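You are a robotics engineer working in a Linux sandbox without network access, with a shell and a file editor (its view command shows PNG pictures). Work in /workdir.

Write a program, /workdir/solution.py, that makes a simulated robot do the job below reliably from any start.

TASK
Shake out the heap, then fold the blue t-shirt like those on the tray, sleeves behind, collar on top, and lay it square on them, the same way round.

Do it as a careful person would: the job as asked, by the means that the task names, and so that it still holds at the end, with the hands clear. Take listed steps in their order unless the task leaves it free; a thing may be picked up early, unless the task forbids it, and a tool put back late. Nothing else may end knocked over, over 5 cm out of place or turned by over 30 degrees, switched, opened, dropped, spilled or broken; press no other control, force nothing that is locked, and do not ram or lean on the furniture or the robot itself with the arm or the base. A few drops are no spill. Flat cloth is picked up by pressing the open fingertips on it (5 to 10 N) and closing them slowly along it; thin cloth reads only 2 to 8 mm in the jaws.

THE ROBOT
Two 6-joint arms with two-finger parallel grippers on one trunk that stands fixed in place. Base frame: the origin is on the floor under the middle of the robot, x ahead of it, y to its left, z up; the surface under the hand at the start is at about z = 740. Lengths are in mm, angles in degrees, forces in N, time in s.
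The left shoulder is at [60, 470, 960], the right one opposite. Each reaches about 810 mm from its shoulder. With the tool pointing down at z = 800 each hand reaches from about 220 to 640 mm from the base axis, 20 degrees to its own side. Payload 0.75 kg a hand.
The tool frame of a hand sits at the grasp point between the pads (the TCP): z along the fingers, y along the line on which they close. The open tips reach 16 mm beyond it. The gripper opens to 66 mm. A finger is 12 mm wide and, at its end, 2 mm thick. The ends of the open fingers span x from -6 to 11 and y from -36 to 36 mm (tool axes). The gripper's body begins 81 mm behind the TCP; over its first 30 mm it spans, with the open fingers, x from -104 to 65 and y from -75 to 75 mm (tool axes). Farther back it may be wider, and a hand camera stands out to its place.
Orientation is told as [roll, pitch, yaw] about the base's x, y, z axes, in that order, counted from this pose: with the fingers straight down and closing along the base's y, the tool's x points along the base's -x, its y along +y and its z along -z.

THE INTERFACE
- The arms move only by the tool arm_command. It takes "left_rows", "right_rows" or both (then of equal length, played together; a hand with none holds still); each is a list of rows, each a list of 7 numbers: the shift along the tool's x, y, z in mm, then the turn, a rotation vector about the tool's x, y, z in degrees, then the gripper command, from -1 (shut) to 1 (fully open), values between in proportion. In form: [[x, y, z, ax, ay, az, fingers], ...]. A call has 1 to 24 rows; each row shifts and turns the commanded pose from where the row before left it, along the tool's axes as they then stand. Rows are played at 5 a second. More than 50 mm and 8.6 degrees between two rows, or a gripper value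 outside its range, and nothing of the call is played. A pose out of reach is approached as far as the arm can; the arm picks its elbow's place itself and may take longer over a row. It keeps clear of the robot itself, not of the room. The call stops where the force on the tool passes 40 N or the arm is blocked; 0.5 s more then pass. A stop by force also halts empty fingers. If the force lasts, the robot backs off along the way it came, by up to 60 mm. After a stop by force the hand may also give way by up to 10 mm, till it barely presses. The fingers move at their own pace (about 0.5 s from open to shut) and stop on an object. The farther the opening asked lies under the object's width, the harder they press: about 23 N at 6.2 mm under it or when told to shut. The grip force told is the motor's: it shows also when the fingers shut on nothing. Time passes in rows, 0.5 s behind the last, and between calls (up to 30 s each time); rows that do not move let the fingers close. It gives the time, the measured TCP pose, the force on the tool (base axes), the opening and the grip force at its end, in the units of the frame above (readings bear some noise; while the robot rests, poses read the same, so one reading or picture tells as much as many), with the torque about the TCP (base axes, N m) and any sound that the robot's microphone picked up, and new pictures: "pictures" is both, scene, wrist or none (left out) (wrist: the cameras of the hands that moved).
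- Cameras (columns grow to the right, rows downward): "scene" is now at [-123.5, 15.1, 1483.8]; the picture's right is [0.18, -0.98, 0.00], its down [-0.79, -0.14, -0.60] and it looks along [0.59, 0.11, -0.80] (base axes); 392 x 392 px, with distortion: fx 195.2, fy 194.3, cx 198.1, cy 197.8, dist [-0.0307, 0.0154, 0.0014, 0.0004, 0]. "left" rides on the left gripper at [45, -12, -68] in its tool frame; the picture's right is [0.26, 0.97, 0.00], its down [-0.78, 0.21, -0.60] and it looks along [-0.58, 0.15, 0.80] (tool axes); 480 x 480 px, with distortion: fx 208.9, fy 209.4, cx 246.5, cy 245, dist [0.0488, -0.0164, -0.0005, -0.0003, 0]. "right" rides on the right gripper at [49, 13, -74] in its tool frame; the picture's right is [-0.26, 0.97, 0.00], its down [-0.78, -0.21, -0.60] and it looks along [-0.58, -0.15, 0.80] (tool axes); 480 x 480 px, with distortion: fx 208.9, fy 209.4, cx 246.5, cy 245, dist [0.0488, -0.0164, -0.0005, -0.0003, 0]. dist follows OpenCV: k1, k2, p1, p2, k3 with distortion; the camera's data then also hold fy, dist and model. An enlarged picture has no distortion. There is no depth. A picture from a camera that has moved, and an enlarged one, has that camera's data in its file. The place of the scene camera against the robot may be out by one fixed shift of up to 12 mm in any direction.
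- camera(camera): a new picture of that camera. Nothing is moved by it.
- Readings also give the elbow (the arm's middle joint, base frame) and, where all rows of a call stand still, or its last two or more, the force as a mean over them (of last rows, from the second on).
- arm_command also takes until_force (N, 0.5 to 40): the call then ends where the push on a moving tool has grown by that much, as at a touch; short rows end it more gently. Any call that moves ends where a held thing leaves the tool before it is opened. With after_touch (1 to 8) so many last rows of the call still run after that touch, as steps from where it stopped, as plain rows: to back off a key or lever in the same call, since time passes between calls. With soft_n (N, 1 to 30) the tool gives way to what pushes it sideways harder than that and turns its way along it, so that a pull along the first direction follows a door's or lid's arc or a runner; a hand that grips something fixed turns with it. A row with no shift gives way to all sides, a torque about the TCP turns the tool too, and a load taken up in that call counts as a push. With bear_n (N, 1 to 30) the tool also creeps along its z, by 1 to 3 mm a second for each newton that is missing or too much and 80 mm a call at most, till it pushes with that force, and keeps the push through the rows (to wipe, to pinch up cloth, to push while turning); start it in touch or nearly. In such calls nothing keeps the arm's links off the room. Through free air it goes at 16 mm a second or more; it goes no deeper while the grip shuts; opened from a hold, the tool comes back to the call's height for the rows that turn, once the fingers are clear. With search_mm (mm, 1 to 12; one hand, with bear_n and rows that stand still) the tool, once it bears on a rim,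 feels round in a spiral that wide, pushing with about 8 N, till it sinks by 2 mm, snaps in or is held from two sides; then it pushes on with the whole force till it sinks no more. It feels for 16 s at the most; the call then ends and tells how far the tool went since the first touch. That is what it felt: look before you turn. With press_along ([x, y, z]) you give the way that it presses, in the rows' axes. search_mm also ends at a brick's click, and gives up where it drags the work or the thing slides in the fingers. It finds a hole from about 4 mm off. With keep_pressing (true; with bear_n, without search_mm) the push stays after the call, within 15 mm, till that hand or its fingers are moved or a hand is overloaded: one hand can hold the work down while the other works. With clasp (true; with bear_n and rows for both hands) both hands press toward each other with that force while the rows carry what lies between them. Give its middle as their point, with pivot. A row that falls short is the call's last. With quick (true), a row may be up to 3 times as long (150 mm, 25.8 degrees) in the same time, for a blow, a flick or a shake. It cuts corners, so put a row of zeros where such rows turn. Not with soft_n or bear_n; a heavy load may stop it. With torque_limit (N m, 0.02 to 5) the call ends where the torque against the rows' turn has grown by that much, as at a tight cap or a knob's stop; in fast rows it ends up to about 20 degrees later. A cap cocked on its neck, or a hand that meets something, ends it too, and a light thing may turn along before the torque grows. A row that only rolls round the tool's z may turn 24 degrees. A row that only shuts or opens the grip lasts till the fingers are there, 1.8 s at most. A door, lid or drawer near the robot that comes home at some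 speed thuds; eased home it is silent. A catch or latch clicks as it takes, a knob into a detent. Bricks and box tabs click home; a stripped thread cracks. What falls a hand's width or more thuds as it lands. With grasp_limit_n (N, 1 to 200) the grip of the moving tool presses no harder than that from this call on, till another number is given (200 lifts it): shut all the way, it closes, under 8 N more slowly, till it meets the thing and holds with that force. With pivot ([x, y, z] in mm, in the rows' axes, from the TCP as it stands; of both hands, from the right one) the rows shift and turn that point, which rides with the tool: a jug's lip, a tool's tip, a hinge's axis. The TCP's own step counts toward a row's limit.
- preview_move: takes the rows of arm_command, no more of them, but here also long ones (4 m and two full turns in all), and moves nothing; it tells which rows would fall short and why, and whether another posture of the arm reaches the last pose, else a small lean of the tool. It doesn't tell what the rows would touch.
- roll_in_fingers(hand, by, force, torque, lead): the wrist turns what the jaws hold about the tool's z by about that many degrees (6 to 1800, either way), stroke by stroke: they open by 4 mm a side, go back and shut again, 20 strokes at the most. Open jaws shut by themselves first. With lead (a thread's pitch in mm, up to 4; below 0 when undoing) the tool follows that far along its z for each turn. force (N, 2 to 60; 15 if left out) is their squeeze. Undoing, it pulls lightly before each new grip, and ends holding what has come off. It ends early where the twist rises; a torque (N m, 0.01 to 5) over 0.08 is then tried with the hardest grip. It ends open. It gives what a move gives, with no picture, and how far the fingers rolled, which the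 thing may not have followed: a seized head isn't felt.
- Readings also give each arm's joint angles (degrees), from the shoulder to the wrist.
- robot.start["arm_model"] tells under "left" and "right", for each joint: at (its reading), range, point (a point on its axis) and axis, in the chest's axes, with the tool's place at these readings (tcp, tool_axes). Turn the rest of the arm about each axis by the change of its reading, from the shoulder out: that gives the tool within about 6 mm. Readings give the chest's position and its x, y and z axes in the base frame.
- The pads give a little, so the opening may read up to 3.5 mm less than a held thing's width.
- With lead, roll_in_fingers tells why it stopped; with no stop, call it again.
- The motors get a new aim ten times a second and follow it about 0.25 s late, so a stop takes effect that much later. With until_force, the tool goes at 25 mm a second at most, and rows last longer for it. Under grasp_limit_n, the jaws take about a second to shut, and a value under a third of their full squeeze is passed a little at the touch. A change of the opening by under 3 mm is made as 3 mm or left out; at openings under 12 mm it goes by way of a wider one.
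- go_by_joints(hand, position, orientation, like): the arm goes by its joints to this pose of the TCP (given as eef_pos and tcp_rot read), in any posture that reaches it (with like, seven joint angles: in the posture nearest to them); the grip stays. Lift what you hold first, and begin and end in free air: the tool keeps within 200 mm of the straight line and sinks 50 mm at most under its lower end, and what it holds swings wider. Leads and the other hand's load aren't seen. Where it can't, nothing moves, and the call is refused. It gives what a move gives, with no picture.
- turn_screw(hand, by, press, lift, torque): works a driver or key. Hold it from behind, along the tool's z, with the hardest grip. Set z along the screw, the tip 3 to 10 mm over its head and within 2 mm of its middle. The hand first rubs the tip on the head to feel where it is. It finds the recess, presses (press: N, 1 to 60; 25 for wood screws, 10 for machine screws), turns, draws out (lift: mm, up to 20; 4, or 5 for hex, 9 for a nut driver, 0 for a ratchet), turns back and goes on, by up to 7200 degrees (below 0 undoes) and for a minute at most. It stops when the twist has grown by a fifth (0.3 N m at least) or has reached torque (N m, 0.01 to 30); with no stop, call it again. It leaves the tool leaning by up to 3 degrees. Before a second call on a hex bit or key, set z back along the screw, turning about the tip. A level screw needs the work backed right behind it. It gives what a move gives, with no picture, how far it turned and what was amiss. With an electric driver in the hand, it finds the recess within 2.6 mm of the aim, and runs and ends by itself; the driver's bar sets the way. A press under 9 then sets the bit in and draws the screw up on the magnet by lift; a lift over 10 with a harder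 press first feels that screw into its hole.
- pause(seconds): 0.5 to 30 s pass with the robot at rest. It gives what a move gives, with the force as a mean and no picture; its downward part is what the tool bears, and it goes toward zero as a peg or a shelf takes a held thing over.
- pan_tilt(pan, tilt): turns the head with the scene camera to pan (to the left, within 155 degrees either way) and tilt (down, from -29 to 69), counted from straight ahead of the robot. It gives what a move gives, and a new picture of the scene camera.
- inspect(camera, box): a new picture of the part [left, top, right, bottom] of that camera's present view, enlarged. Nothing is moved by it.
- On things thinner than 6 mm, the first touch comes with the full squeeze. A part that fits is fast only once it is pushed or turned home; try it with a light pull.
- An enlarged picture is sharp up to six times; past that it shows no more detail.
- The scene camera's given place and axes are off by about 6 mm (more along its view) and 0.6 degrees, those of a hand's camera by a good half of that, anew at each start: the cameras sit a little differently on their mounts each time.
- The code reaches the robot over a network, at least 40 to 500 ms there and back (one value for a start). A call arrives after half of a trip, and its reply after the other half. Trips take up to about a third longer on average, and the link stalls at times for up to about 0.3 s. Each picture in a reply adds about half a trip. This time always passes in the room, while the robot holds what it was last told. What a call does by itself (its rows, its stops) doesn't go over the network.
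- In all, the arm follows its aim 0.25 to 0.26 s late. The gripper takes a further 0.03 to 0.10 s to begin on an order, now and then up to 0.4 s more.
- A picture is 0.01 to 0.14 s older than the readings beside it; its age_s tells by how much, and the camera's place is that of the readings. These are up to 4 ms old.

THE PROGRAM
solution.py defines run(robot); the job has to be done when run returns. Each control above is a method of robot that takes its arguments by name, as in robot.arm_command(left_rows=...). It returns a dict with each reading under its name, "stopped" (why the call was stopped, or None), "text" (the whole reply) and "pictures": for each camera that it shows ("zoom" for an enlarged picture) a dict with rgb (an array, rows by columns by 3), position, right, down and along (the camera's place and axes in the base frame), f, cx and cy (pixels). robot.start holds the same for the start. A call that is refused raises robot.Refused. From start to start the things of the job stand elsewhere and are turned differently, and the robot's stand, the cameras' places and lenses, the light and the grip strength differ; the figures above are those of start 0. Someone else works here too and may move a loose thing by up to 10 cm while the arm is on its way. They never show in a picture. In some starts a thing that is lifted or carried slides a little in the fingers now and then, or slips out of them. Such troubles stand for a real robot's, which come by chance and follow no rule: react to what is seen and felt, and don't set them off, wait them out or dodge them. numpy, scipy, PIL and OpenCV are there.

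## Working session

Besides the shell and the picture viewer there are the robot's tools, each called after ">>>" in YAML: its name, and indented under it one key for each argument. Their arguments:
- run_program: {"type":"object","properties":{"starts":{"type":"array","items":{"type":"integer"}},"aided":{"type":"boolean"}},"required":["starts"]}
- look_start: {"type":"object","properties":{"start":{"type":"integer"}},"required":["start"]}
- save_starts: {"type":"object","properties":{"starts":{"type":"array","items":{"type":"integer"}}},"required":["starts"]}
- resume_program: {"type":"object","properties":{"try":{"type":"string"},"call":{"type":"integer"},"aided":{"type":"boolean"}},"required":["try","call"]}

Start 0 reads:
time_s: 0.0
left_eef_pos: [353.9, 223.9, 1067.0]
left_tcp_rot: [0.8, 0.9, -0.1]
left_wrist_force: [-0.1, 0.3, -0.2]
left_moment: [-0.01, 0.02, 0.0]
left_opening: 65.9
left_grip_force: 0.0
left_joint angles: [39.9, 5.5, 0.0, 81.9, 0.0, 93.9, 39.8]
left_elbow: [127.9, 413.9, 1253.0]
right_eef_pos: [269.8, -105.6, 1088.2]
right_tcp_rot: [-1.1, 0.7, 0.1]
right_wrist_force: [0.5, -0.4, 0.0]
right_moment: [0.01, 0.01, 0.03]
right_opening: 65.9
right_grip_force: 0.0
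right_joint angles: [60.0, 13.8, 0.0, 66.4, 0.1, 101.1, 59.9]
right_elbow: [125.0, -358.1, 1237.2]
chest position: [-0.2, 0.2, 960.0]
chest axes: [[1.0, -0.0005, 0.0], [0.0005, 1.0, 0.0], [0.0, 0.0, 1.0]]
head pan, tilt: [10.2, 53.1]
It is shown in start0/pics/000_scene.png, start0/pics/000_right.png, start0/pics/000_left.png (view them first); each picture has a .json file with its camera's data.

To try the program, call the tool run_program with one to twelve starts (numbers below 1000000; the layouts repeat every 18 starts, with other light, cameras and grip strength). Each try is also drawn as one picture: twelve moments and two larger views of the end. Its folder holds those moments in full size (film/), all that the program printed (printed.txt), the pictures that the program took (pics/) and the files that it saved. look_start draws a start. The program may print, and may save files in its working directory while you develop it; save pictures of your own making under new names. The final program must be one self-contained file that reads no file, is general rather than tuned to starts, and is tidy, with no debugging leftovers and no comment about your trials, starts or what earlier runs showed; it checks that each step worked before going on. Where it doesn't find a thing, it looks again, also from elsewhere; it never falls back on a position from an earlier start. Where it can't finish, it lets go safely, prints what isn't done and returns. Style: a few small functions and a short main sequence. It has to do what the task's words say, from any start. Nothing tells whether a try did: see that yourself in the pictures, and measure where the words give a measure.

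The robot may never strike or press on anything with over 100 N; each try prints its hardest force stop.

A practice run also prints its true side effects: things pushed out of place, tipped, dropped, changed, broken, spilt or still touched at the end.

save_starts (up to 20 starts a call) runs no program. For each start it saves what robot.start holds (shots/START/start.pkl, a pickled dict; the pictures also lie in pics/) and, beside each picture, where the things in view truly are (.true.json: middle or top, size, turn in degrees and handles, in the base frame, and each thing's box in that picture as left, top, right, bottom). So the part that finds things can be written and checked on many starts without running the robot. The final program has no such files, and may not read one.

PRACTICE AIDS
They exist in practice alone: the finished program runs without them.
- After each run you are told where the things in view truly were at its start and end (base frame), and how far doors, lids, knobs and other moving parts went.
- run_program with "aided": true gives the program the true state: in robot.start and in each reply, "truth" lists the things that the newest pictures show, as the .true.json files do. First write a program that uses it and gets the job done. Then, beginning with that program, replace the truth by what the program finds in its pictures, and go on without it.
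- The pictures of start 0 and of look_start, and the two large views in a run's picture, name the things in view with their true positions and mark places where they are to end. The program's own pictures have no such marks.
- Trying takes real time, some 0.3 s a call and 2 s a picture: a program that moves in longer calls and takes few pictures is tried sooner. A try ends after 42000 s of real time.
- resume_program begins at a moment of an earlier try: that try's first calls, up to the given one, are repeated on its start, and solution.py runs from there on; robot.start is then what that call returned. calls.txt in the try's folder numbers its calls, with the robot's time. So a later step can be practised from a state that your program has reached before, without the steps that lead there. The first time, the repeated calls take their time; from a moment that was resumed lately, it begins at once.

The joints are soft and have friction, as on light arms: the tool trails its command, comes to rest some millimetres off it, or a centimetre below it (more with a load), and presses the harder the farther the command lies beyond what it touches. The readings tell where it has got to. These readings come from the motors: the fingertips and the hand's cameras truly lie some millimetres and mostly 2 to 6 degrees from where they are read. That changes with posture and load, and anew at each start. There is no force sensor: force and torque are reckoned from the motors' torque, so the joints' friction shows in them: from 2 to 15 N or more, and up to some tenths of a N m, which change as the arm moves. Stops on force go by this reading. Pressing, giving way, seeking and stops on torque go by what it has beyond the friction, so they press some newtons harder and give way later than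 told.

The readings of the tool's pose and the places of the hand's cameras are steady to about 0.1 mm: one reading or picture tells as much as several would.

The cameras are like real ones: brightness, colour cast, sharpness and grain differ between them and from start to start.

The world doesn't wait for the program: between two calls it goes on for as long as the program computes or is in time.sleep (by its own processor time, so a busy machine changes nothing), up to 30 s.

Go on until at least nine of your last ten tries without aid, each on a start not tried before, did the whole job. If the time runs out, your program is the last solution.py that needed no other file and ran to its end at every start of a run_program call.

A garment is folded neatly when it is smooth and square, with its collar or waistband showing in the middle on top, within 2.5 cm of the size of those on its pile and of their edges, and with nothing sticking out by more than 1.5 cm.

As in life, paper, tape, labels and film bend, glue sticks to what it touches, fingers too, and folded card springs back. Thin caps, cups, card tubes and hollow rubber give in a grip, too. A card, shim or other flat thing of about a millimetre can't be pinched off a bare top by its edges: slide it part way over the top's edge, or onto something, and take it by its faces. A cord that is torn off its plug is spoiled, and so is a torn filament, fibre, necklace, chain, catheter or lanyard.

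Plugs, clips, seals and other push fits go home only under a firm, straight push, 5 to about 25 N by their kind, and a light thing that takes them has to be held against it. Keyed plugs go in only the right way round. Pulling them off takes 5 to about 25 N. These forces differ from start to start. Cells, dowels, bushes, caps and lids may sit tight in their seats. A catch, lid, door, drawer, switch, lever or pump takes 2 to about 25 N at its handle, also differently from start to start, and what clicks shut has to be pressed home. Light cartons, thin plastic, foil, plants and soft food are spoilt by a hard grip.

```bash
cd /workdir; ls -laR . | head -50; cat start0/pics/*.json; nproc; free -g; python3 -c "import cv2, scipy, numpy; print(cv2.__version__, scipy.__version__, numpy.__version__)"
```

```text
.:
total 16
drwxr-xr-x  4 agent agent 4096 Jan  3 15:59 .
drwxr-xr-x 22 root  root  4096 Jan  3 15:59 ..
drwxr-xr-x  2 agent agent 4096 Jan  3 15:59 pics
drwxr-xr-x  3 agent agent 4096 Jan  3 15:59 start0

./pics:
total 8
drwxr-xr-x 2 agent agent 4096 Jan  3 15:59 .
drwxr-xr-x 4 agent agent 4096 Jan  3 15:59 ..

./start0:
total 12
drwxr-xr-x 3 agent agent 4096 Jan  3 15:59 .
drwxr-xr-x 4 agent agent 4096 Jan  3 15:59 ..
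drwxr-xr-x 2 agent agent 4096 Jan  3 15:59 pics

./start0/pics:
total 836
drwxr-xr-x 2 agent agent   4096 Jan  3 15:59 .
drwxr-xr-x 3 agent agent   4096 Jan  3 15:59 ..
-rw-r--r-- 1 agent agent    275 Jan  1  1970 000_left.json
-rw-r--r-- 1 agent agent 295928 Jan  1  1970 000_left.png
-rw-r--r-- 1 agent agent    277 Jan  1  1970 000_right.json
-rw-r--r-- 1 agent agent 312679 Jan  1  1970 000_right.png
-rw-r--r-- 1 agent agent    274 Jan  1  1970 000_scene.json
-rw-r--r-- 1 agent agent 220294 Jan  1  1970 000_scene.png
{"position": [310.5, 212.7, 1134.9], "right": [-0.2547, 0.9669, 0.0183], "down": [0.7851, 0.1956, 0.5875], "along": [0.5645, 0.1639, -0.809], "f": 208.9, "cx": 246.5, "cy": 245.0, "fy": 209.4, "dist": [0.0488, -0.0164, -0.0005, -0.0003, 0], "model": "radial", "age_s": 0.026}{"position": [222.7, -92.5, 1162.9], "right": [0.2539, 0.967, -0.0201], "down": [0.7829, -0.1933, 0.5913], "along": [0.5679, -0.1659, -0.8062], "f": 208.9, "cx": 246.5, "cy": 245.0, "fy": 209.4, "dist": [0.0488, -0.0164, -0.0005, -0.0003, 0], "model": "radial", "age_s": 0.031}{"position": [-123.5, 15.1, 1483.8], "right": [0.1767, -0.9843, 0.0], "down": [-0.7869, -0.1413, -0.6007], "along": [0.5912, 0.1062, -0.7995], "f": 195.2, "cx": 198.1, "cy": 197.8, "fy": 194.3, "dist": [-0.0307, 0.0154, 0.0014, 0.0004, 0], "model": "radial", "age_s": 0.024}2
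               total        used        free      shared  buff/cache   available
Mem:               3           0           3           0           0           3
Swap:              0           0           0
4.12.0 1.16.1 2.3.5
```

View /workdir/start0/pics/000_scene.png

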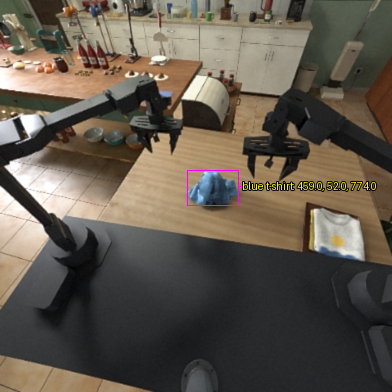

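View /workdir/start0/pics/000_right.png

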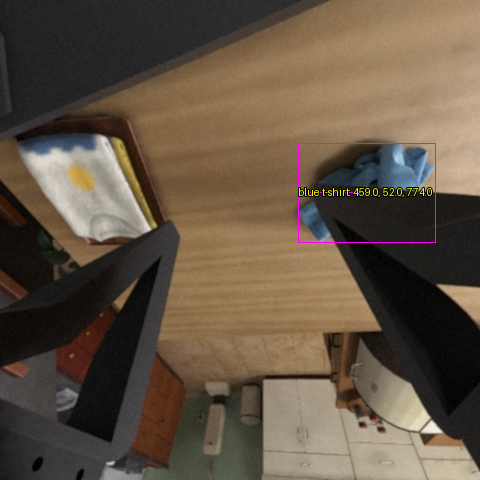

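View /workdir/start0/pics/000_left.png

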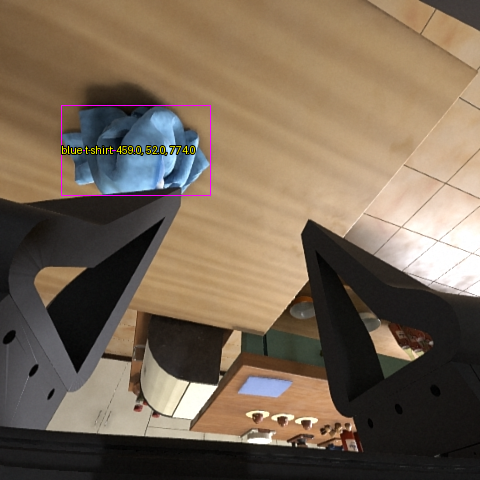

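>>> save_starts:
  starts: [0,1,2,3,4,5,6,7,8,9,10,11,12,13,14,15,16,17]

```text
shots/0: start.pkl, pics/000_scene.true.json, pics/000_right.true.json, pics/000_left.true.json
shots/1: start.pkl, pics/000_scene.true.json, pics/000_right.true.json, pics/000_left.true.json
shots/2: start.pkl, pics/000_scene.true.json, pics/000_right.true.json, pics/000_left.true.json
shots/3: start.pkl, pics/000_scene.true.json, pics/000_right.true.json, pics/000_left.true.json
shots/4: start.pkl, pics/000_scene.true.json, pics/000_right.true.json, pics/000_left.true.json
shots/5: start.pkl, pics/000_scene.true.json, pics/000_right.true.json, pics/000_left.true.json
shots/6: start.pkl, pics/000_scene.true.json, pics/000_right.true.json, pics/000_left.true.json
shots/7: start.pkl, pics/000_scene.true.json, pics/000_right.true.json, pics/000_left.true.json
shots/8: start.pkl, pics/000_scene.true.json, pics/000_right.true.json, pics/000_left.true.json
shots/9: start.pkl, pics/000_scene.true.json, pics/000_right.true.json, pics/000_left.true.json
shots/10: start.pkl, pics/000_scene.true.json, pics/000_right.true.json, pics/000_left.true.json
shots/11: start.pkl, pics/000_scene.true.json, pics/000_right.true.json, pics/000_left.true.json
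shots/12: start.pkl, pics/000_scene.true.json, pics/000_right.true.json, pics/000_left.true.json
shots/13: start.pkl, pics/000_scene.true.json, pics/000_right.true.json, pics/000_left.true.json
shots/14: start.pkl, pics/000_scene.true.json, pics/000_right.true.json, pics/000_left.true.json
shots/15: start.pkl, pics/000_scene.true.json, pics/000_right.true.json, pics/000_left.true.json
shots/16: start.pkl, pics/000_scene.true.json, pics/000_right.true.json, pics/000_left.true.json
shots/17: start.pkl, pics/000_scene.true.json, pics/000_right.true.json, pics/000_left.true.json
```

```bash
cd /workdir; ls -R shots/0; for i in $(seq 0 17); do echo $i; cat shots/$i/pics/000_scene.true.json; echo; done; python3 -c "
import pickle
s=pickle.load(open('shots/0/start.pkl','rb'))
for k,v in s.items():
    if k=='pictures':
        for c,p in v.items(): print(c,{a:(b if a!='rgb' else b.shape) for a,b in p.items()})
    else: print(k,':',v)
"
```

```text
shots/0:
pics
start.pkl

shots/0/pics:
000_left.json
000_left.png
000_left.true.json
000_right.json
000_right.png
000_right.true.json
000_scene.json
000_scene.png
000_scene.true.json
0
{"time_s": 0.0, "things": [{"name": "blue t-shirt", "centre": [459.0, 52.0, 774.0], "corners": [[392.0, 142.0, 747.0], [457.0, -74.0, 752.0], [523.0, -41.0, 776.0], [436.0, 170.0, 744.0]], "top_z": 857.0, "own_corners": [[384.0, 78.0, 741.0], [453.0, 58.0, 741.0], [461.0, -58.0, 741.0], [442.0, 143.0, 741.0]], "lies_open": 0.2, "neck": [529.0, -6.0, 748.0], "box": [187, 170, 238, 205]}]}
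1
{"time_s": 0.0, "things": [{"name": "blue t-shirt", "centre": [443.0, -81.0, 774.0], "corners": [[363.0, -3.0, 747.0], [460.0, -205.0, 752.0], [520.0, -164.0, 776.0], [402.0, 32.0, 744.0]], "top_z": 857.0, "own_corners": [[365.0, -66.0, 741.0], [436.0, -76.0, 741.0], [462.0, -190.0, 741.0], [412.0, 7.0, 741.0]], "lies_open": 0.2, "neck": [521.0, -128.0, 748.0], "box": [188, 157, 231, 191]}]}
2
{"time_s": 0.0, "things": [{"name": "blue t-shirt", "centre": [443.0, -104.0, 774.0], "corners": [[355.0, -34.0, 746.0], [472.0, -226.0, 752.0], [527.0, -178.0, 776.0], [390.0, 4.0, 744.0]], "top_z": 857.0, "own_corners": [[363.0, -98.0, 741.0], [435.0, -100.0, 741.0], [472.0, -210.0, 741.0], [402.0, -20.0, 741.0]], "lies_open": 0.2, "neck": [525.0, -143.0, 748.0], "box": [155, 202, 201, 246]}]}
3
{"time_s": 0.0, "things": [{"name": "blue t-shirt", "centre": [464.0, 125.0, 774.0], "corners": [[358.0, 164.0, 746.0], [530.0, 19.0, 752.0], [568.0, 83.0, 776.0], [379.0, 212.0, 744.0]], "top_z": 857.0, "own_corners": [[386.0, 106.0, 741.0], [455.0, 127.0, 741.0], [526.0, 35.0, 741.0], [398.0, 192.0, 741.0]], "lies_open": 0.2, "neck": [554.0, 115.0, 748.0], "box": [188, 170, 234, 208]}, {"name": "folded white t-shirt", "centre": [441.0, -440.0, 776.0], "size": [189.0, 229.0, 21.0], "yaw": -65.0, "tilt": 0, "foot_top_z": [766.0, 787.0], "box": [309, 198, 372, 246]}, {"name": "folded yellow t-shirt", "centre": [448.0, -433.0, 755.0], "size": [189.0, 229.0, 21.0], "yaw": -68.0, "tilt": 0, "foot_top_z": [743.0, 767.0], "box": [305, 202, 362, 246]}, {"name": "linen tray", "centre": [443.0, -434.0, 746.0], "size": [225.0, 270.0, 12.0], "yaw": -67.0, "tilt": 0, "foot_top_z": [740.0, 752.0], "box": [295, 195, 376, 255]}]}
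4
{"time_s": 0.0, "things": [{"name": "blue t-shirt", "centre": [392.0, 70.0, 774.0], "corners": [[314.0, 150.0, 747.0], [406.0, -55.0, 752.0], [467.0, -14.0, 776.0], [354.0, 184.0, 744.0]], "top_z": 858.0, "own_corners": [[314.0, 86.0, 741.0], [385.0, 75.0, 741.0], [409.0, -39.0, 741.0], [363.0, 159.0, 741.0]], "lies_open": 0.2, "neck": [469.0, 21.0, 748.0], "box": [163, 150, 211, 187]}, {"name": "folded white t-shirt", "centre": [459.0, -394.0, 776.0], "size": [189.0, 229.0, 21.0], "yaw": -86.0, "tilt": 0, "foot_top_z": [766.0, 787.0], "box": [257, 141, 302, 177]}, {"name": "folded yellow t-shirt", "centre": [469.0, -392.0, 755.0], "size": [189.0, 229.0, 21.0], "yaw": -88.0, "tilt": 0, "foot_top_z": [743.0, 767.0], "box": [255, 146, 297, 178]}, {"name": "linen tray", "centre": [464.0, -389.0, 746.0], "size": [225.0, 270.0, 12.0], "yaw": -87.0, "tilt": 0, "foot_top_z": [740.0, 752.0], "box": [249, 140, 305, 184]}]}
5
{"time_s": 0.0, "things": [{"name": "blue t-shirt", "centre": [372.0, 30.0, 774.0], "corners": [[270.0, 78.0, 746.0], [430.0, -81.0, 752.0], [472.0, -21.0, 776.0], [295.0, 123.0, 744.0]], "top_z": 857.0, "own_corners": [[293.0, 18.0, 741.0], [364.0, 33.0, 741.0], [427.0, -65.0, 741.0], [313.0, 103.0, 741.0]], "lies_open": 0.2, "neck": [461.0, 13.0, 748.0], "box": [205, 180, 253, 218]}, {"name": "folded white t-shirt", "centre": [395.0, -456.0, 776.0], "size": [189.0, 229.0, 21.0], "yaw": -77.0, "tilt": 0, "foot_top_z": [766.0, 787.0], "box": [315, 199, 374, 248]}, {"name": "folded yellow t-shirt", "centre": [406.0, -443.0, 755.0], "size": [189.0, 229.0, 21.0], "yaw": -80.0, "tilt": 0, "foot_top_z": [743.0, 767.0], "box": [312, 200, 365, 249]}, {"name": "linen tray", "centre": [399.0, -450.0, 746.0], "size": [225.0, 270.0, 12.0], "yaw": -79.0, "tilt": 0, "foot_top_z":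 [740.0, 752.0], "box": [304, 195, 377, 257]}]}
6
{"time_s": 0.0, "things": [{"name": "blue t-shirt", "centre": [496.0, 59.0, 774.0], "corners": [[391.0, 101.0, 747.0], [559.0, -49.0, 752.0], [598.0, 13.0, 776.0], [414.0, 148.0, 744.0]], "top_z": 858.0, "own_corners": [[418.0, 42.0, 741.0], [487.0, 62.0, 741.0], [555.0, -33.0, 741.0], [433.0, 128.0, 741.0]], "lies_open": 0.2, "neck": [586.0, 47.0, 748.0], "box": [172, 175, 211, 211]}, {"name": "folded white t-shirt", "centre": [500.0, -411.0, 776.0], "size": [189.0, 229.0, 21.0], "yaw": -78.0, "tilt": 0, "foot_top_z": [766.0, 787.0], "box": [262, 176, 312, 212]}, {"name": "folded yellow t-shirt", "centre": [511.0, -399.0, 755.0], "size": [189.0, 229.0, 21.0], "yaw": -81.0, "tilt": 0, "foot_top_z": [743.0, 767.0], "box": [259, 182, 307, 213]}, {"name": "linen tray", "centre": [504.0, -405.0, 746.0], "size": [225.0, 270.0, 12.0], "yaw": -79.0, "tilt": 0, "foot_top_z": [740.0, 752.0], "box": [253, 175, 316, 221]}]}
7
{"time_s": 0.0, "things": [{"name": "blue t-shirt", "centre": [368.0, 77.0, 774.0], "corners": [[273.0, 137.0, 746.0], [410.0, -41.0, 752.0], [460.0, 12.0, 776.0], [304.0, 179.0, 744.0]], "top_z": 857.0, "own_corners": [[288.0, 75.0, 741.0], [360.0, 81.0, 741.0], [409.0, -25.0, 741.0], [318.0, 157.0, 741.0]], "lies_open": 0.2, "neck": [454.0, 48.0, 748.0], "box": [158, 180, 202, 218]}]}
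8
{"time_s": 0.0, "things": [{"name": "blue t-shirt", "centre": [412.0, 107.0, 774.0], "corners": [[299.0, 108.0, 746.0], [510.0, 30.0, 752.0], [524.0, 102.0, 776.0], [303.0, 160.0, 744.0]], "top_z": 857.0, "own_corners": [[345.0, 62.0, 741.0], [403.0, 106.0, 741.0], [501.0, 43.0, 741.0], [327.0, 148.0, 741.0]], "lies_open": 0.2, "neck": [500.0, 128.0, 748.0], "box": [187, 146, 220, 181]}]}
9
{"time_s": 0.0, "things": [{"name": "blue t-shirt", "centre": [386.0, -59.0, 774.0], "corners": [[294.0, 6.0, 746.0], [422.0, -179.0, 752.0], [475.0, -128.0, 776.0], [327.0, 46.0, 744.0]], "top_z": 857.0, "own_corners": [[306.0, -57.0, 741.0], [378.0, -55.0, 741.0], [422.0, -163.0, 741.0], [341.0, 23.0, 741.0]], "lies_open": 0.2, "neck": [470.0, -93.0, 748.0], "box": [176, 164, 224, 204]}, {"name": "folded white t-shirt", "centre": [351.0, -532.0, 776.0], "size": [189.0, 229.0, 21.0], "yaw": -71.0, "tilt": 0, "foot_top_z": [766.0, 787.0], "box": [278, 160, 338, 205]}, {"name": "folded yellow t-shirt", "centre": [360.0, -521.0, 755.0], "size": [189.0, 229.0, 21.0], "yaw": -73.0, "tilt": 0, "foot_top_z": [743.0, 767.0], "box": [275, 168, 320, 206]}, {"name": "linen tray", "centre": [355.0, -526.0, 746.0], "size": [225.0, 270.0, 12.0], "yaw": -72.0, "tilt": 0, "foot_top_z": [740.0, 752.0], "box": [265, 156, 342, 210]}]}
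10
{"time_s": 0.0, "things": [{"name": "blue t-shirt", "centre": [455.0, 83.0, 774.0], "corners": [[348.0, 116.0, 746.0], [528.0, -19.0, 752.0], [562.0, 46.0, 776.0], [366.0, 164.0, 744.0]], "top_z": 858.0, "own_corners": [[379.0, 60.0, 741.0], [447.0, 85.0, 741.0], [523.0, -3.0, 741.0], [386.0, 146.0, 741.0]], "lies_open": 0.2, "neck": [546.0, 79.0, 748.0], "box": [151, 184, 191, 224]}, {"name": "folded white t-shirt", "centre": [463.0, -448.0, 776.0], "size": [189.0, 229.0, 21.0], "yaw": -98.0, "tilt": 0, "foot_top_z": [766.0, 787.0], "box": [258, 178, 302, 214]}, {"name": "folded yellow t-shirt", "centre": [473.0, -448.0, 755.0], "size": [189.0, 229.0, 21.0], "yaw": -101.0, "tilt": 0, "foot_top_z": [743.0, 767.0], "box": [257, 181, 297, 215]}, {"name": "linen tray", "centre": [469.0, -444.0, 746.0], "size": [225.0, 270.0, 12.0], "yaw": -100.0, "tilt": 0, "foot_top_z": [740.0, 752.0], "box": [252, 176, 305, 222]}]}
11
{"time_s": 0.0, "things": [{"name": "blue t-shirt", "centre": [424.0, -12.0, 774.0], "corners": [[312.0, -14.0, 747.0], [525.0, -87.0, 752.0], [537.0, -15.0, 776.0], [314.0, 38.0, 744.0]], "top_z": 857.0, "own_corners": [[359.0, -58.0, 741.0], [415.0, -13.0, 741.0], [515.0, -74.0, 741.0], [339.0, 27.0, 741.0]], "lies_open": 0.2, "neck": [512.0, 11.0, 748.0], "box": [194, 147, 226, 183]}]}
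12
{"time_s": 0.0, "things": [{"name": "blue t-shirt", "centre": [325.0, -31.0, 774.0], "corners": [[229.0, 27.0, 746.0], [370.0, -148.0, 752.0], [419.0, -93.0, 776.0], [259.0, 70.0, 744.0]], "top_z": 858.0, "own_corners": [[245.0, -35.0, 741.0], [317.0, -27.0, 741.0], [369.0, -132.0, 741.0], [274.0, 47.0, 741.0]], "lies_open": 0.2, "neck": [412.0, -58.0, 748.0], "box": [181, 163, 225, 203]}]}
13
{"time_s": 0.0, "things": [{"name": "blue t-shirt", "centre": [383.0, 5.0, 774.0], "corners": [[276.0, 42.0, 746.0], [452.0, -99.0, 752.0], [488.0, -35.0, 776.0], [297.0, 90.0, 744.0]], "top_z": 857.0, "own_corners": [[305.0, -15.0, 741.0], [374.0, 7.0, 741.0], [447.0, -84.0, 741.0], [316.0, 71.0, 741.0]], "lies_open": 0.2, "neck": [473.0, -3.0, 748.0], "box": [209, 153, 249, 188]}, {"name": "folded white t-shirt", "centre": [401.0, -447.0, 776.0], "size": [189.0, 229.0, 21.0], "yaw": -107.0, "tilt": 0, "foot_top_z": [766.0, 787.0], "box": [297, 166, 342, 212]}, {"name": "folded yellow t-shirt", "centre": [410.0, -444.0, 755.0], "size": [189.0, 229.0, 21.0], "yaw": -109.0, "tilt": 0, "foot_top_z": [743.0, 767.0], "box": [293, 167, 327, 212]}, {"name": "linen tray", "centre": [407.0, -444.0, 746.0], "size": [225.0, 270.0, 12.0], "yaw": -108.0, "tilt": 0, "foot_top_z": [740.0, 752.0], "box": [285, 161, 344, 220]}]}
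14
{"time_s": 0.0, "things": [{"name": "blue t-shirt", "centre": [406.0, 88.0, 774.0], "corners": [[304.0, 138.0, 746.0], [461.0, -24.0, 752.0], [505.0, 35.0, 776.0], [331.0, 183.0, 744.0]], "top_z": 857.0, "own_corners": [[326.0, 77.0, 741.0], [397.0, 91.0, 741.0], [458.0, -8.0, 741.0], [348.0, 162.0, 741.0]], "lies_open": 0.2, "neck": [494.0, 69.0, 748.0], "box": [167, 205, 218, 247]}, {"name": "folded white t-shirt", "centre": [355.0, -390.0, 776.0], "size": [189.0, 229.0, 21.0], "yaw": -73.0, "tilt": 0, "foot_top_z": [766.0, 787.0], "box": [278, 222, 343, 274]}, {"name": "folded yellow t-shirt", "centre": [364.0, -377.0, 755.0], "size": [189.0, 229.0, 21.0], "yaw": -75.0, "tilt": 0, "foot_top_z": [743.0, 767.0], "box": [275, 227, 334, 275]}, {"name": "linen tray", "centre": [358.0, -384.0, 746.0], "size": [225.0, 270.0, 12.0], "yaw": -74.0, "tilt": 0, "foot_top_z": [740.0, 752.0], "box": [266, 219, 349, 282]}]}
15
{"time_s": 0.0, "things": [{"name": "blue t-shirt", "centre": [492.0, 83.0, 774.0], "corners": [[389.0, 127.0, 747.0], [553.0, -27.0, 752.0], [593.0, 34.0, 776.0], [413.0, 173.0, 744.0]], "top_z": 857.0, "own_corners": [[413.0, 68.0, 741.0], [484.0, 85.0, 741.0], [549.0, -11.0, 741.0], [431.0, 153.0, 741.0]], "lies_open": 0.2, "neck": [582.0, 67.0, 748.0], "box": [176, 204, 213, 237]}]}
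16
{"time_s": 0.0, "things": [{"name": "blue t-shirt", "centre": [446.0, 97.0, 774.0], "corners": [[361.0, 170.0, 747.0], [472.0, -26.0, 752.0], [529.0, 21.0, 776.0], [397.0, 207.0, 744.0]], "top_z": 858.0, "own_corners": [[367.0, 106.0, 741.0], [439.0, 102.0, 741.0], [473.0, -10.0, 741.0], [409.0, 183.0, 741.0]], "lies_open": 0.2, "neck": [527.0, 56.0, 748.0], "box": [197, 218, 244, 252]}]}
17
{"time_s": 0.0, "things": [{"name": "blue t-shirt", "centre": [518.0, 25.0, 774.0], "corners": [[416.0, 72.0, 746.0], [576.0, -86.0, 752.0], [619.0, -26.0, 776.0], [441.0, 118.0, 744.0]], "top_z": 857.0, "own_corners": [[439.0, 12.0, 741.0], [510.0, 28.0, 741.0], [573.0, -70.0, 741.0], [459.0, 97.0, 741.0]], "lies_open": 0.2, "neck": [607.0, 8.0, 748.0], "box": [209, 155, 253, 190]}]}
stopped : None
text : time_s: 0.0
left_eef_pos: [353.9, 223.9, 1067.0]
left_tcp_rot: [0.8, 0.9, -0.1]
left_wrist_force: [-0.1, 0.3, -0.2]
left_moment: [-0.01, 0.02, 0.0]
left_opening: 65.9
left_grip_force: 0.0
left_joint angles: [39.9, 5.5, 0.0, 81.9, 0.0, 93.9, 39.8]
left_elbow: [127.9, 413.9, 1253.0]
right_eef_pos: [269.8, -105.6, 1088.2]
right_tcp_rot: [-1.1, 0.7, 0.1]
right_wrist_force: [0.5, -0.4, 0.0]
right_moment: [0.01, 0.01, 0.03]
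right_opening: 65.9
right_grip_force: 0.0
right_joint angles: [60.0, 13.8, 0.0, 66.4, 0.1, 101.1, 59.9]
right_elbow: [125.0, -358.1, 1237.2]
chest position: [-0.2, 0.2, 960.0]
chest axes: [[1.0, -0.0005, 0.0], [0.0005, 1.0, 0.0], [0.0, 0.0, 1.0]]
head pan, tilt: [10.2, 53.1]
time_s : 0.0
left_eef_pos : [353.9, 223.9, 1067.0]
left_tcp_rot : [0.8, 0.9, -0.1]
left_wrist_force : [-0.1, 0.3, -0.2]
left_moment : [-0.01, 0.02, 0.0]
left_opening : 65.9
left_grip_force : 0.0
left_joint angles : [39.9, 5.5, 0.0, 81.9, 0.0, 93.9, 39.8]
left_elbow : [127.9, 413.9, 1253.0]
right_eef_pos : [269.8, -105.6, 1088.2]
right_tcp_rot : [-1.1, 0.7, 0.1]
right_wrist_force : [0.5, -0.4, 0.0]
right_moment : [0.01, 0.01, 0.03]
right_opening : 65.9
right_grip_force : 0.0
right_joint angles : [60.0, 13.8, 0.0, 66.4, 0.1, 101.1, 59.9]
right_elbow : [125.0, -358.1, 1237.2]
chest position : [-0.2, 0.2, 960.0]
chest axes : [[1.0, -0.0005, 0.0], [0.0005, 1.0, 0.0], [0.0, 0.0, 1.0]]
head pan, tilt : [10.2, 53.1]
scene {'position': array([-123.5,   15.1, 1483.8]), 'right': array([ 0.1767, -0.9843,  0.    ]), 'down': array([-0.7869, -0.1413, -0.6007]), 'along': array([ 0.5912,  0.1062, -0.7995]), 'f': 195.2, 'cx': 198.1, 'cy': 197.8, 'fy': 194.3, 'dist': array([-0.0307,  0.0154,  0.0014,  0.0004,  0.    ]), 'model': 'radial', 'age_s': 0.024, 'rgb': (392, 392, 3)}
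right {'position': array([ 222.7,  -92.5, 1162.9]), 'right': array([ 0.2539,  0.967 , -0.0201]), 'down': array([ 0.7829, -0.1933,  0.5913]), 'along': array([ 0.5679, -0.1659, -0.8062]), 'f': 208.9, 'cx': 246.5, 'cy': 245.0, 'fy': 209.4, 'dist': array([ 0.0488, -0.0164, -0.0005, -0.0003,  0.    ]), 'model': 'radial', 'age_s': 0.031, 'rgb': (480, 480, 3)}
left {'position': array([ 310.5,  212.7, 1134.9]), 'right': array([-0.2547,  0.9669,  0.0183]), 'down': array([0.7851, 0.1956, 0.5875]), 'along': array([ 0.5645,  0.1639, -0.809 ]), 'f': 208.9, 'cx': 246.5, 'cy': 245.0, 'fy': 209.4, 'dist': array([ 0.0488, -0.0164, -0.0005, -0.0003,  0.    ]), 'model': 'radial', 'age_s': 0.026, 'rgb': (480, 480, 3)}
arm_model : {'left': {'at': [39.93, 5.45, 0.01, 81.92, 0.02, 93.86, 39.85], 'range': [[-175.0, 175.0], [-104.0, 70.0], [0.0, 0.0], [2.0, 178.0], [-175.0, 175.0], [-105.0, 126.0], [-175.0, 175.0]], 'point': [[60.0, 470.0, -48.1], [60.0, 470.0, 0.0], [60.0, 470.0, 0.0], [127.3, 413.7, 293.0], [280.5, 285.4, 302.2], [357.1, 221.3, 306.7], [355.4, 222.7, 202.0]], 'axis': [[0.0, 0.0, -1.0], [0.6418, 0.7669, 0.0], [0.0, 0.0, 0.0], [0.6418, 0.7669, 0.0], [-0.7661, 0.6411, -0.0459], [0.6418, 0.7669, -0.0003], [0.0167, -0.0136, 0.9998]], 'slides': [False, False, False, False, False, False, False], 'tcp': [353.9, 224.0, 107.0], 'tool_axes': [[-0.9999, 0.0005, 0.0159], [0.0008, 0.9999, 0.0135], [-0.0159, 0.0136, -0.9998]]}, 'right': {'at': [60.04, 13.82, 0.0, 66.41, 0.08, 101.09, 59.85], 'range': [[-175.0, 175.0], [-104.0, 70.0], [0.0, 0.0], [2.0, 178.0], [-175.0, 175.0], [-105.0, 126.0], [-175.0, 175.0]], 'point': [[60.0, -470.0, -48.0], [60.0, -470.0, 0.0], [60.0, -470.0, 0.0], [124.7, -357.8, 277.1], [223.1, -187.1, 311.0], [272.3, -101.7, 328.0], [271.0, -103.7, 223.3]], 'axis': [[0.0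, 0.0, 1.0], [-0.8663, 0.4995, 0.0], [0.0, 0.0, 0.0], [-0.8663, 0.4995, 0.0], [0.4922, 0.8538, 0.1697], [-0.8664, 0.4993, 0.0014], [-0.0127, -0.0192, -0.9997]], 'slides': [False, False, False, False, False, False, False], 'tcp': [269.9, -105.5, 128.3], 'tool_axes': [[-0.9999, -0.0025, 0.0119], [-0.0027, 0.9998, -0.0192], [-0.0119, -0.0192, -0.9997]]}}
```

```bash
cd /workdir; mkdir -p tmp; python3 -c "
import pickle,cv2,numpy as np
ims=[]
for i in range(18):
    s=pickle.load(open(f'shots/{i}/start.pkl','rb'))
    im=s['pictures']['scene']['rgb'][:,:,::-1].copy()
    cv2.putText(im,str(i),(5,25),0,0.9,(0,255,255),2)
    ims.append(im)
for k in range(2):
    cv2.imwrite(f'tmp/all{k}.png',np.vstack([np.hstack(ims[9*k+3*r:9*k+3*r+3]) for r in range(3)]))
"
```

```text
(no output)
```

View /workdir/tmp/all0.png

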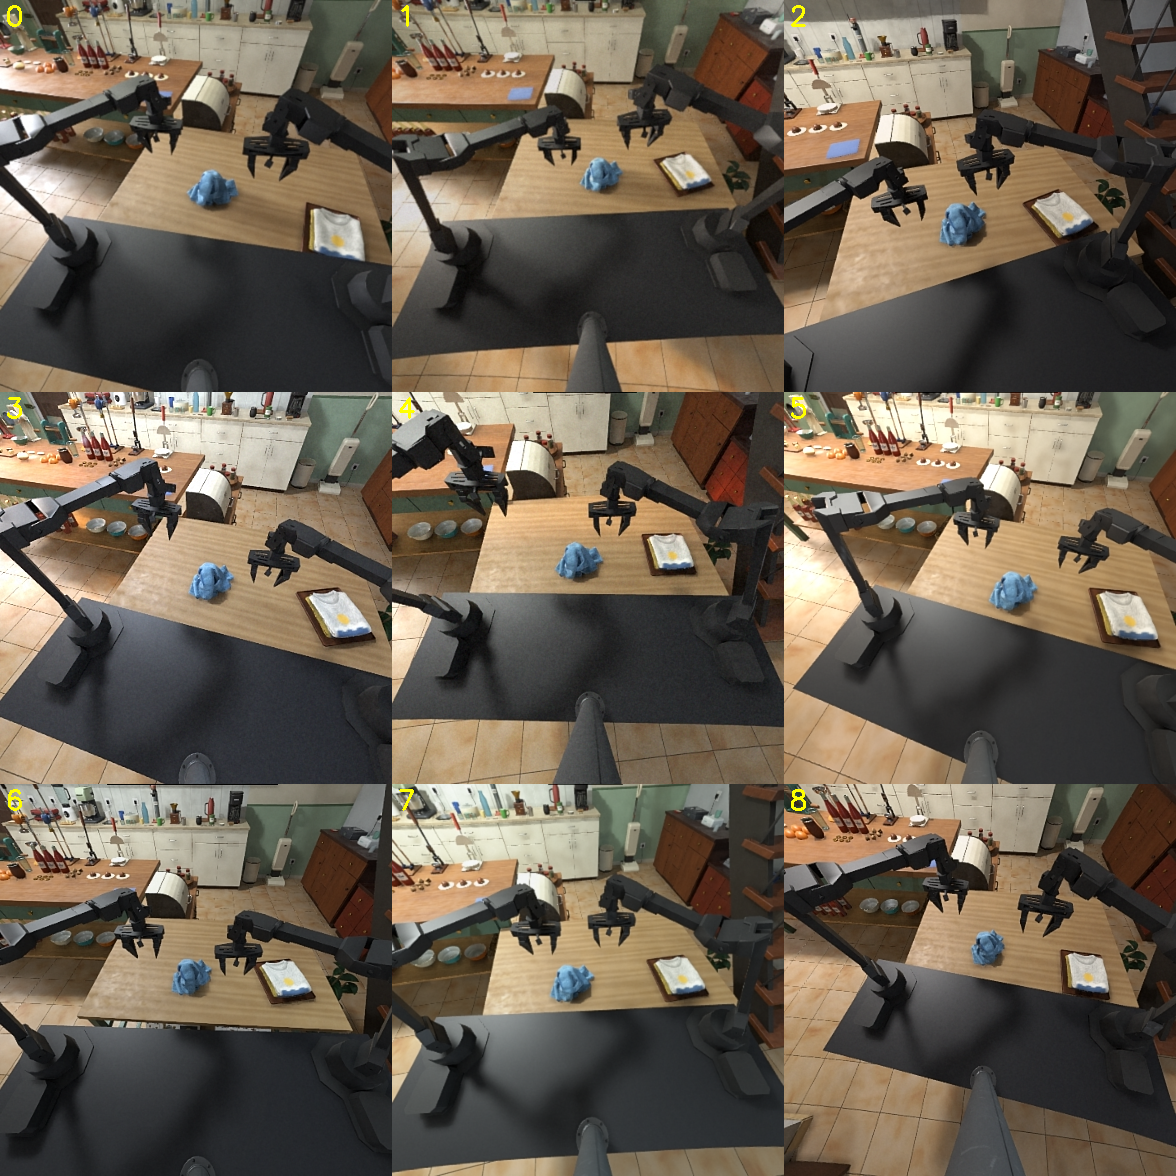

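View /workdir/tmp/all1.png

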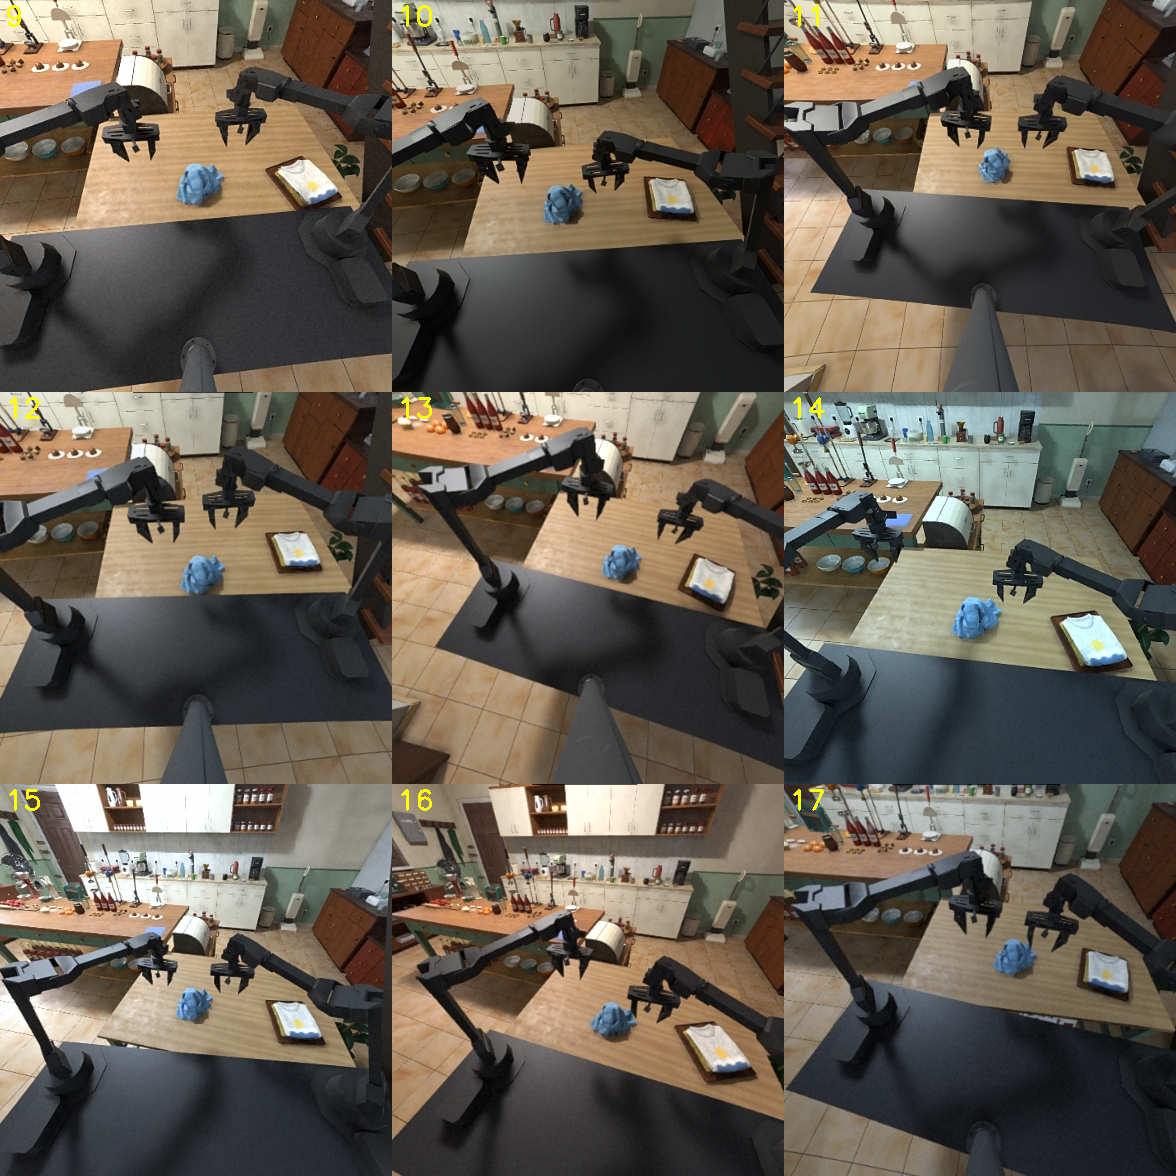

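>>> look_start:
  start: 3

```text
time_s: 0.0
left_eef_pos: [365.7, 293.0, 1076.9]
left_tcp_rot: [0.6, 1.1, -0.1]
left_wrist_force: [0.3, 0.1, 0.2]
left_moment: [-0.01, 0.01, 0.01]
left_opening: 66.1
left_grip_force: 0.0
left_joint angles: [30.0, -0.3, 0.0, 87.2, 0.1, 94.4, 29.9]
left_elbow: [110.0, 441.1, 1259.9]
right_eef_pos: [341.9, -81.1, 979.2]
right_tcp_rot: [-1.1, 0.7, 0.4]
right_wrist_force: [0.6, 0.1, -0.5]
right_moment: [-0.03, 0.0, 0.01]
right_opening: 66.1
right_grip_force: 0.1
right_joint angles: [54.1, 26.2, 0.0, 68.4, 0.0, 86.8, 53.7]
right_elbow: [169.1, -319.0, 1202.8]
chest position: [-0.1, -0.1, 960.0]
chest axes: [[1.0, 0.0, 0.0], [0.0, 1.0, 0.0], [0.0, 0.0, 1.0]]
head pan, tilt: [16.2, 53.6]
pictures: runs/002_start3/pics/000_scene.png, runs/002_start3/pics/000_right.png, runs/002_start3/pics/000_left.png
```

```bash
cd /workdir; ls -R runs; python3 -c "
import cv2,numpy as np
a=[cv2.resize(cv2.imread(f'runs/002_start3/pics/000_{c}.png'),(640,640),interpolation=cv2.INTER_CUBIC) for c in ('scene','left','right')]
cv2.imwrite('tmp/a.png',np.hstack(a))
"; for i in $(seq 0 17); do cat shots/$i/pics/000_right.true.json | python3 -c "
import json,sys
d=json.load(sys.stdin)
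print([(t['name'],t['centre'],t.get('yaw')) for t in d['things']])"; done
```

```text
runs:
002_start3

runs/002_start3:
pics

runs/002_start3/pics:
000_left.json
000_left.png
000_right.json
000_right.png
000_scene.json
000_scene.png
[('blue t-shirt', [459.0, 52.0, 774.0], None)]
[('blue t-shirt', [443.0, -81.0, 774.0], None)]
[('blue t-shirt', [443.0, -104.0, 774.0], None)]
[('blue t-shirt', [464.0, 125.0, 774.0], None), ('folded white t-shirt', [441.0, -440.0, 776.0], -65.0), ('folded yellow t-shirt', [448.0, -433.0, 755.0], -68.0), ('linen tray', [443.0, -434.0, 746.0], -67.0)]
[('blue t-shirt', [392.0, 70.0, 774.0], None), ('folded white t-shirt', [459.0, -394.0, 776.0], -86.0), ('folded yellow t-shirt', [469.0, -392.0, 755.0], -88.0), ('linen tray', [464.0, -389.0, 746.0], -87.0)]
[('blue t-shirt', [372.0, 30.0, 774.0], None), ('folded white t-shirt', [395.0, -456.0, 776.0], -77.0), ('folded yellow t-shirt', [406.0, -443.0, 755.0], -80.0), ('linen tray', [399.0, -450.0, 746.0], -79.0)]
[('blue t-shirt', [496.0, 59.0, 774.0], None), ('folded white t-shirt', [500.0, -411.0, 776.0], -78.0), ('folded yellow t-shirt', [511.0, -399.0, 755.0], -81.0), ('linen tray', [504.0, -405.0, 746.0], -79.0)]
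[('blue t-shirt', [368.0, 77.0, 774.0], None)]
[('blue t-shirt', [412.0, 107.0, 774.0], None)]
[('blue t-shirt', [386.0, -59.0, 774.0], None), ('folded white t-shirt', [351.0, -532.0, 776.0], -71.0), ('folded yellow t-shirt', [360.0, -521.0, 755.0], -73.0), ('linen tray', [355.0, -526.0, 746.0], -72.0)]
[('blue t-shirt', [455.0, 83.0, 774.0], None), ('folded white t-shirt', [463.0, -448.0, 776.0], -98.0), ('folded yellow t-shirt', [473.0, -448.0, 755.0], -101.0), ('linen tray', [469.0, -444.0, 746.0], -100.0)]
[('blue t-shirt', [424.0, -12.0, 774.0], None)]
[('blue t-shirt', [325.0, -31.0, 774.0], None)]
[('blue t-shirt', [383.0, 5.0, 774.0], None), ('folded white t-shirt', [401.0, -447.0, 776.0], -107.0), ('folded yellow t-shirt', [410.0, -444.0, 755.0], -109.0), ('linen tray', [407.0, -444.0, 746.0], -108.0)]
[('blue t-shirt', [406.0, 88.0, 774.0], None), ('folded white t-shirt', [355.0, -390.0, 776.0], -73.0), ('folded yellow t-shirt', [364.0, -377.0, 755.0], -75.0), ('linen tray', [358.0, -384.0, 746.0], -74.0)]
[('blue t-shirt', [492.0, 83.0, 774.0], None)]
[('blue t-shirt', [446.0, 97.0, 774.0], None)]
[('blue t-shirt', [518.0, 25.0, 774.0], None)]
```

View /workdir/tmp/a.png

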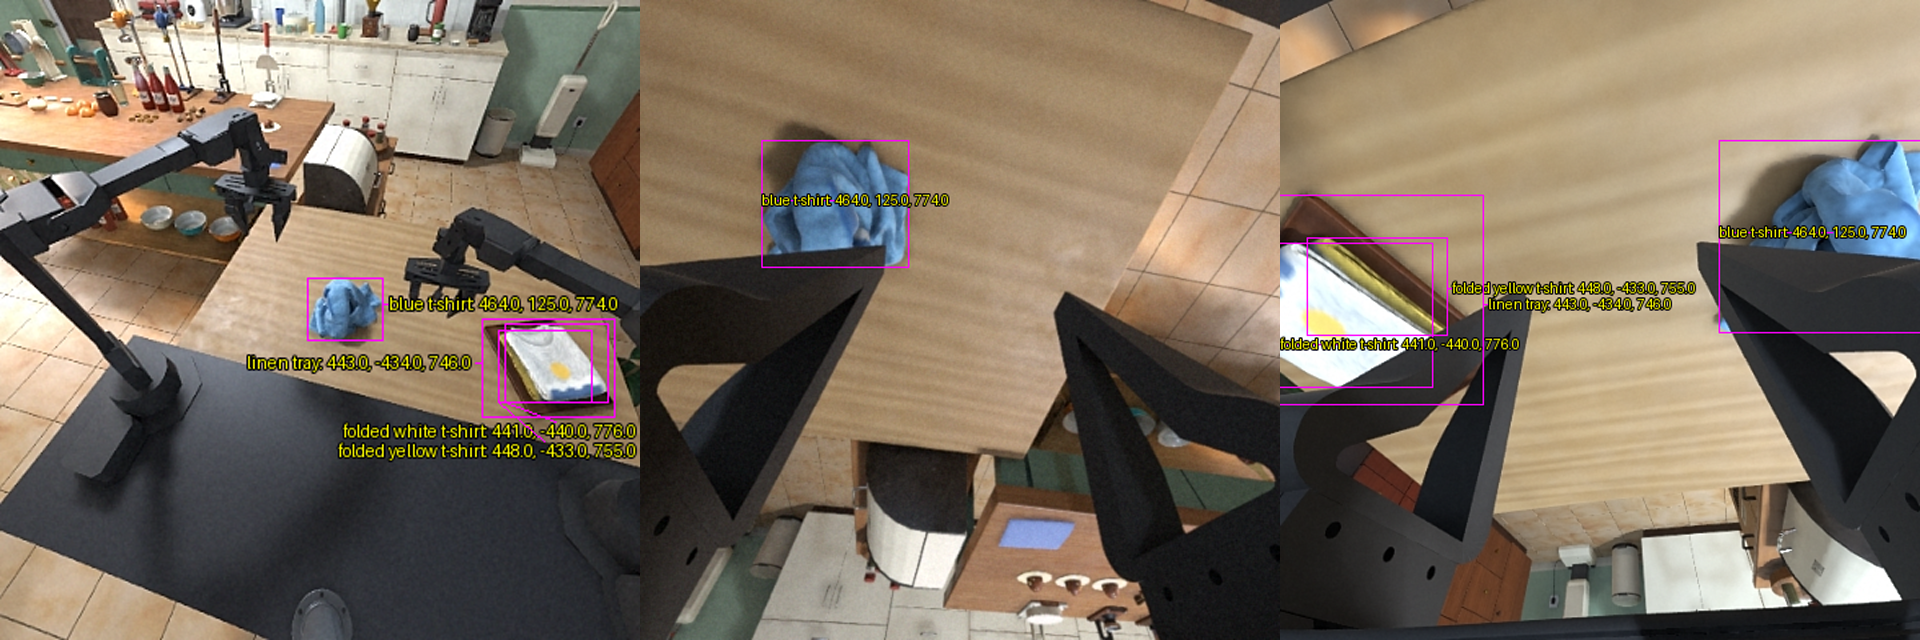

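```bash
mkdir -p /workdir/dev; cd /workdir; cat > dev/vis.py <<'EOF'
import numpy as np, cv2
def project(pic, P):
    P=np.asarray(P,float)-np.asarray(pic['position'])
    z=P@np.asarray(pic['along']); z=np.where(z>1,z,np.nan)
    x=P@np.asarray(pic['right'])/z; y=P@np.asarray(pic['down'])/z
    if pic.get('dist') is not None:
        k1,k2,p1,p2,k3=pic['dist']; r=x*x+y*y; g=1+k1*r+k2*r*r+k3*r**3
        g=np.where(r<3.5,g,np.nan)
        x,y=x*g+2*p1*x*y+p2*(r+2*x*x), y*g+p1*(r+2*y*y)+2*p2*x*y
    return np.stack([pic['cx']+pic['f']*x, pic['cy']+pic.get('fy',pic['f'])*y],-1)
def top(pic,z=740,x0=0,x1=1100,y0=-850,y1=750,s=3.0):
    X,Y=np.meshgrid(np.arange(x1,x0,-s),np.arange(y1,y0,-s),indexing='ij')
    uv=np.nan_to_num(project(pic,np.stack([X,Y,np.full_like(X,z)],-1)),nan=-10).astype(np.float32)
    return cv2.remap(pic['rgb'],uv[...,0],uv[...,1],cv2.INTER_LINEAR)
EOF
python3 -c "
import sys; sys.path.insert(0,'dev')
from vis import *
import pickle
ims=[]
for i in range(18):
    s=pickle.load(open(f'shots/{i}/start.pkl','rb'))
    p=s['pictures']['scene']; print(i,p['position'],p['f'],s['head pan, tilt'],s['left_eef_pos'],s['right_eef_pos'])
    im=top(p,s=4.0)[:,:,::-1].copy()
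    for x in range(0,1100,200): cv2.line(im,(0,(1100-x)//4),(400,(1100-x)//4),(0,255,0),1)
    for y in range(-800,750,200): cv2.line(im,((750-y)//4,0),((750-y)//4,300),(0,255,0) if y else (0,0,255),1)
    cv2.putText(im,str(i),(5,25),0,0.9,(0,255,255),2)
    ims.append(im)
ims+=[ims[0]*0]*2
cv2.imwrite('tmp/a.png',np.vstack([np.hstack(ims[4*r:4*r+4]) for r in range(5)]))
"
```

```text
0 [-123.5   15.1 1483.8] 195.2 [10.2, 53.1] [353.9, 223.9, 1067.0] [269.8, -105.6, 1088.2]
1 [-129.7   -3.8 1475.9] 169.1 [-2.8, 58.7] [341.4, 88.7, 980.0] [303.0, -182.5, 1087.8]
2 [-118.9  -28.5 1494.4] 208.0 [-17.9, 46.3] [345.5, 70.1, 979.8] [308.6, -172.6, 1072.6]
3 [-126.2   23.5 1483. ] 193.1 [16.2, 53.6] [365.7, 293.0, 1076.9] [341.9, -81.1, 979.2]
4 [-1.3460e+02  5.0000e-01  1.4712e+03] 175.9 [0.4, 62.2] [324.8, 305.9, 1108.1] [345.8, -61.3, 1001.2]
5 [-129.3   25.4 1480.3] 184.4 [18.1, 55.5] [367.3, 199.7, 1014.4] [387.3, -153.3, 980.1]
6 [-119.6    2.7 1487.1] 184.8 [1.8, 50.8] [366.8, 200.6, 1030.3] [335.8, -108.3, 980.4]
7 [-125.2   -3.2 1480.5] 172.5 [-2.2, 55.4] [322.2, 147.0, 1032.9] [341.5, -86.2, 1037.6]
8 [-138.1   14.7 1469.6] 156.0 [12.1, 63.5] [339.5, 244.8, 1048.5] [279.2, -74.0, 1068.5]
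9 [-128.7   -7.  1477.1] 194.3 [-5.1, 57.8] [326.6, 136.0, 1012.5] [373.9, -184.0, 1004.9]
10 [-118.8   -7.2 1488.6] 191.2 [-4.7, 49.9] [297.5, 192.2, 1090.1] [338.2, -97.2, 980.1]
11 [-136.4    5.4 1469.8] 152.8 [4.3, 63.3] [275.1, 91.1, 1053.2] [317.6, -154.9, 1026.1]
12 [-133.2   -2.3 1472.5] 176.6 [-1.8, 61.3] [271.6, 100.8, 1054.5] [335.3, -108.5, 1046.0]
13 [-140.6   19.2 1468.5] 162.1 [16.1, 64.4] [314.9, 163.8, 1079.8] [386.9, -154.0, 979.9]
14 [-115.4   10.3 1493.6] 206.6 [6.4, 46.7] [408.0, 395.4, 1058.5] [346.6, -58.2, 979.1]
15 [-111.3    8.  1499.9] 164.3 [4.8, 42.9] [390.2, 210.4, 1014.1] [344.5, -71.2, 1038.2]
16 [-112.9   28.5 1504. ] 175.3 [16.9, 40.5] [335.2, 251.6, 1111.4] [285.8, -29.6, 1033.3]
17 [-128.9   21.6 1479.5] 185.4 [15.5, 56.0] [315.1, 161.3, 1071.4] [346.9, -57.6, 1031.8]
```

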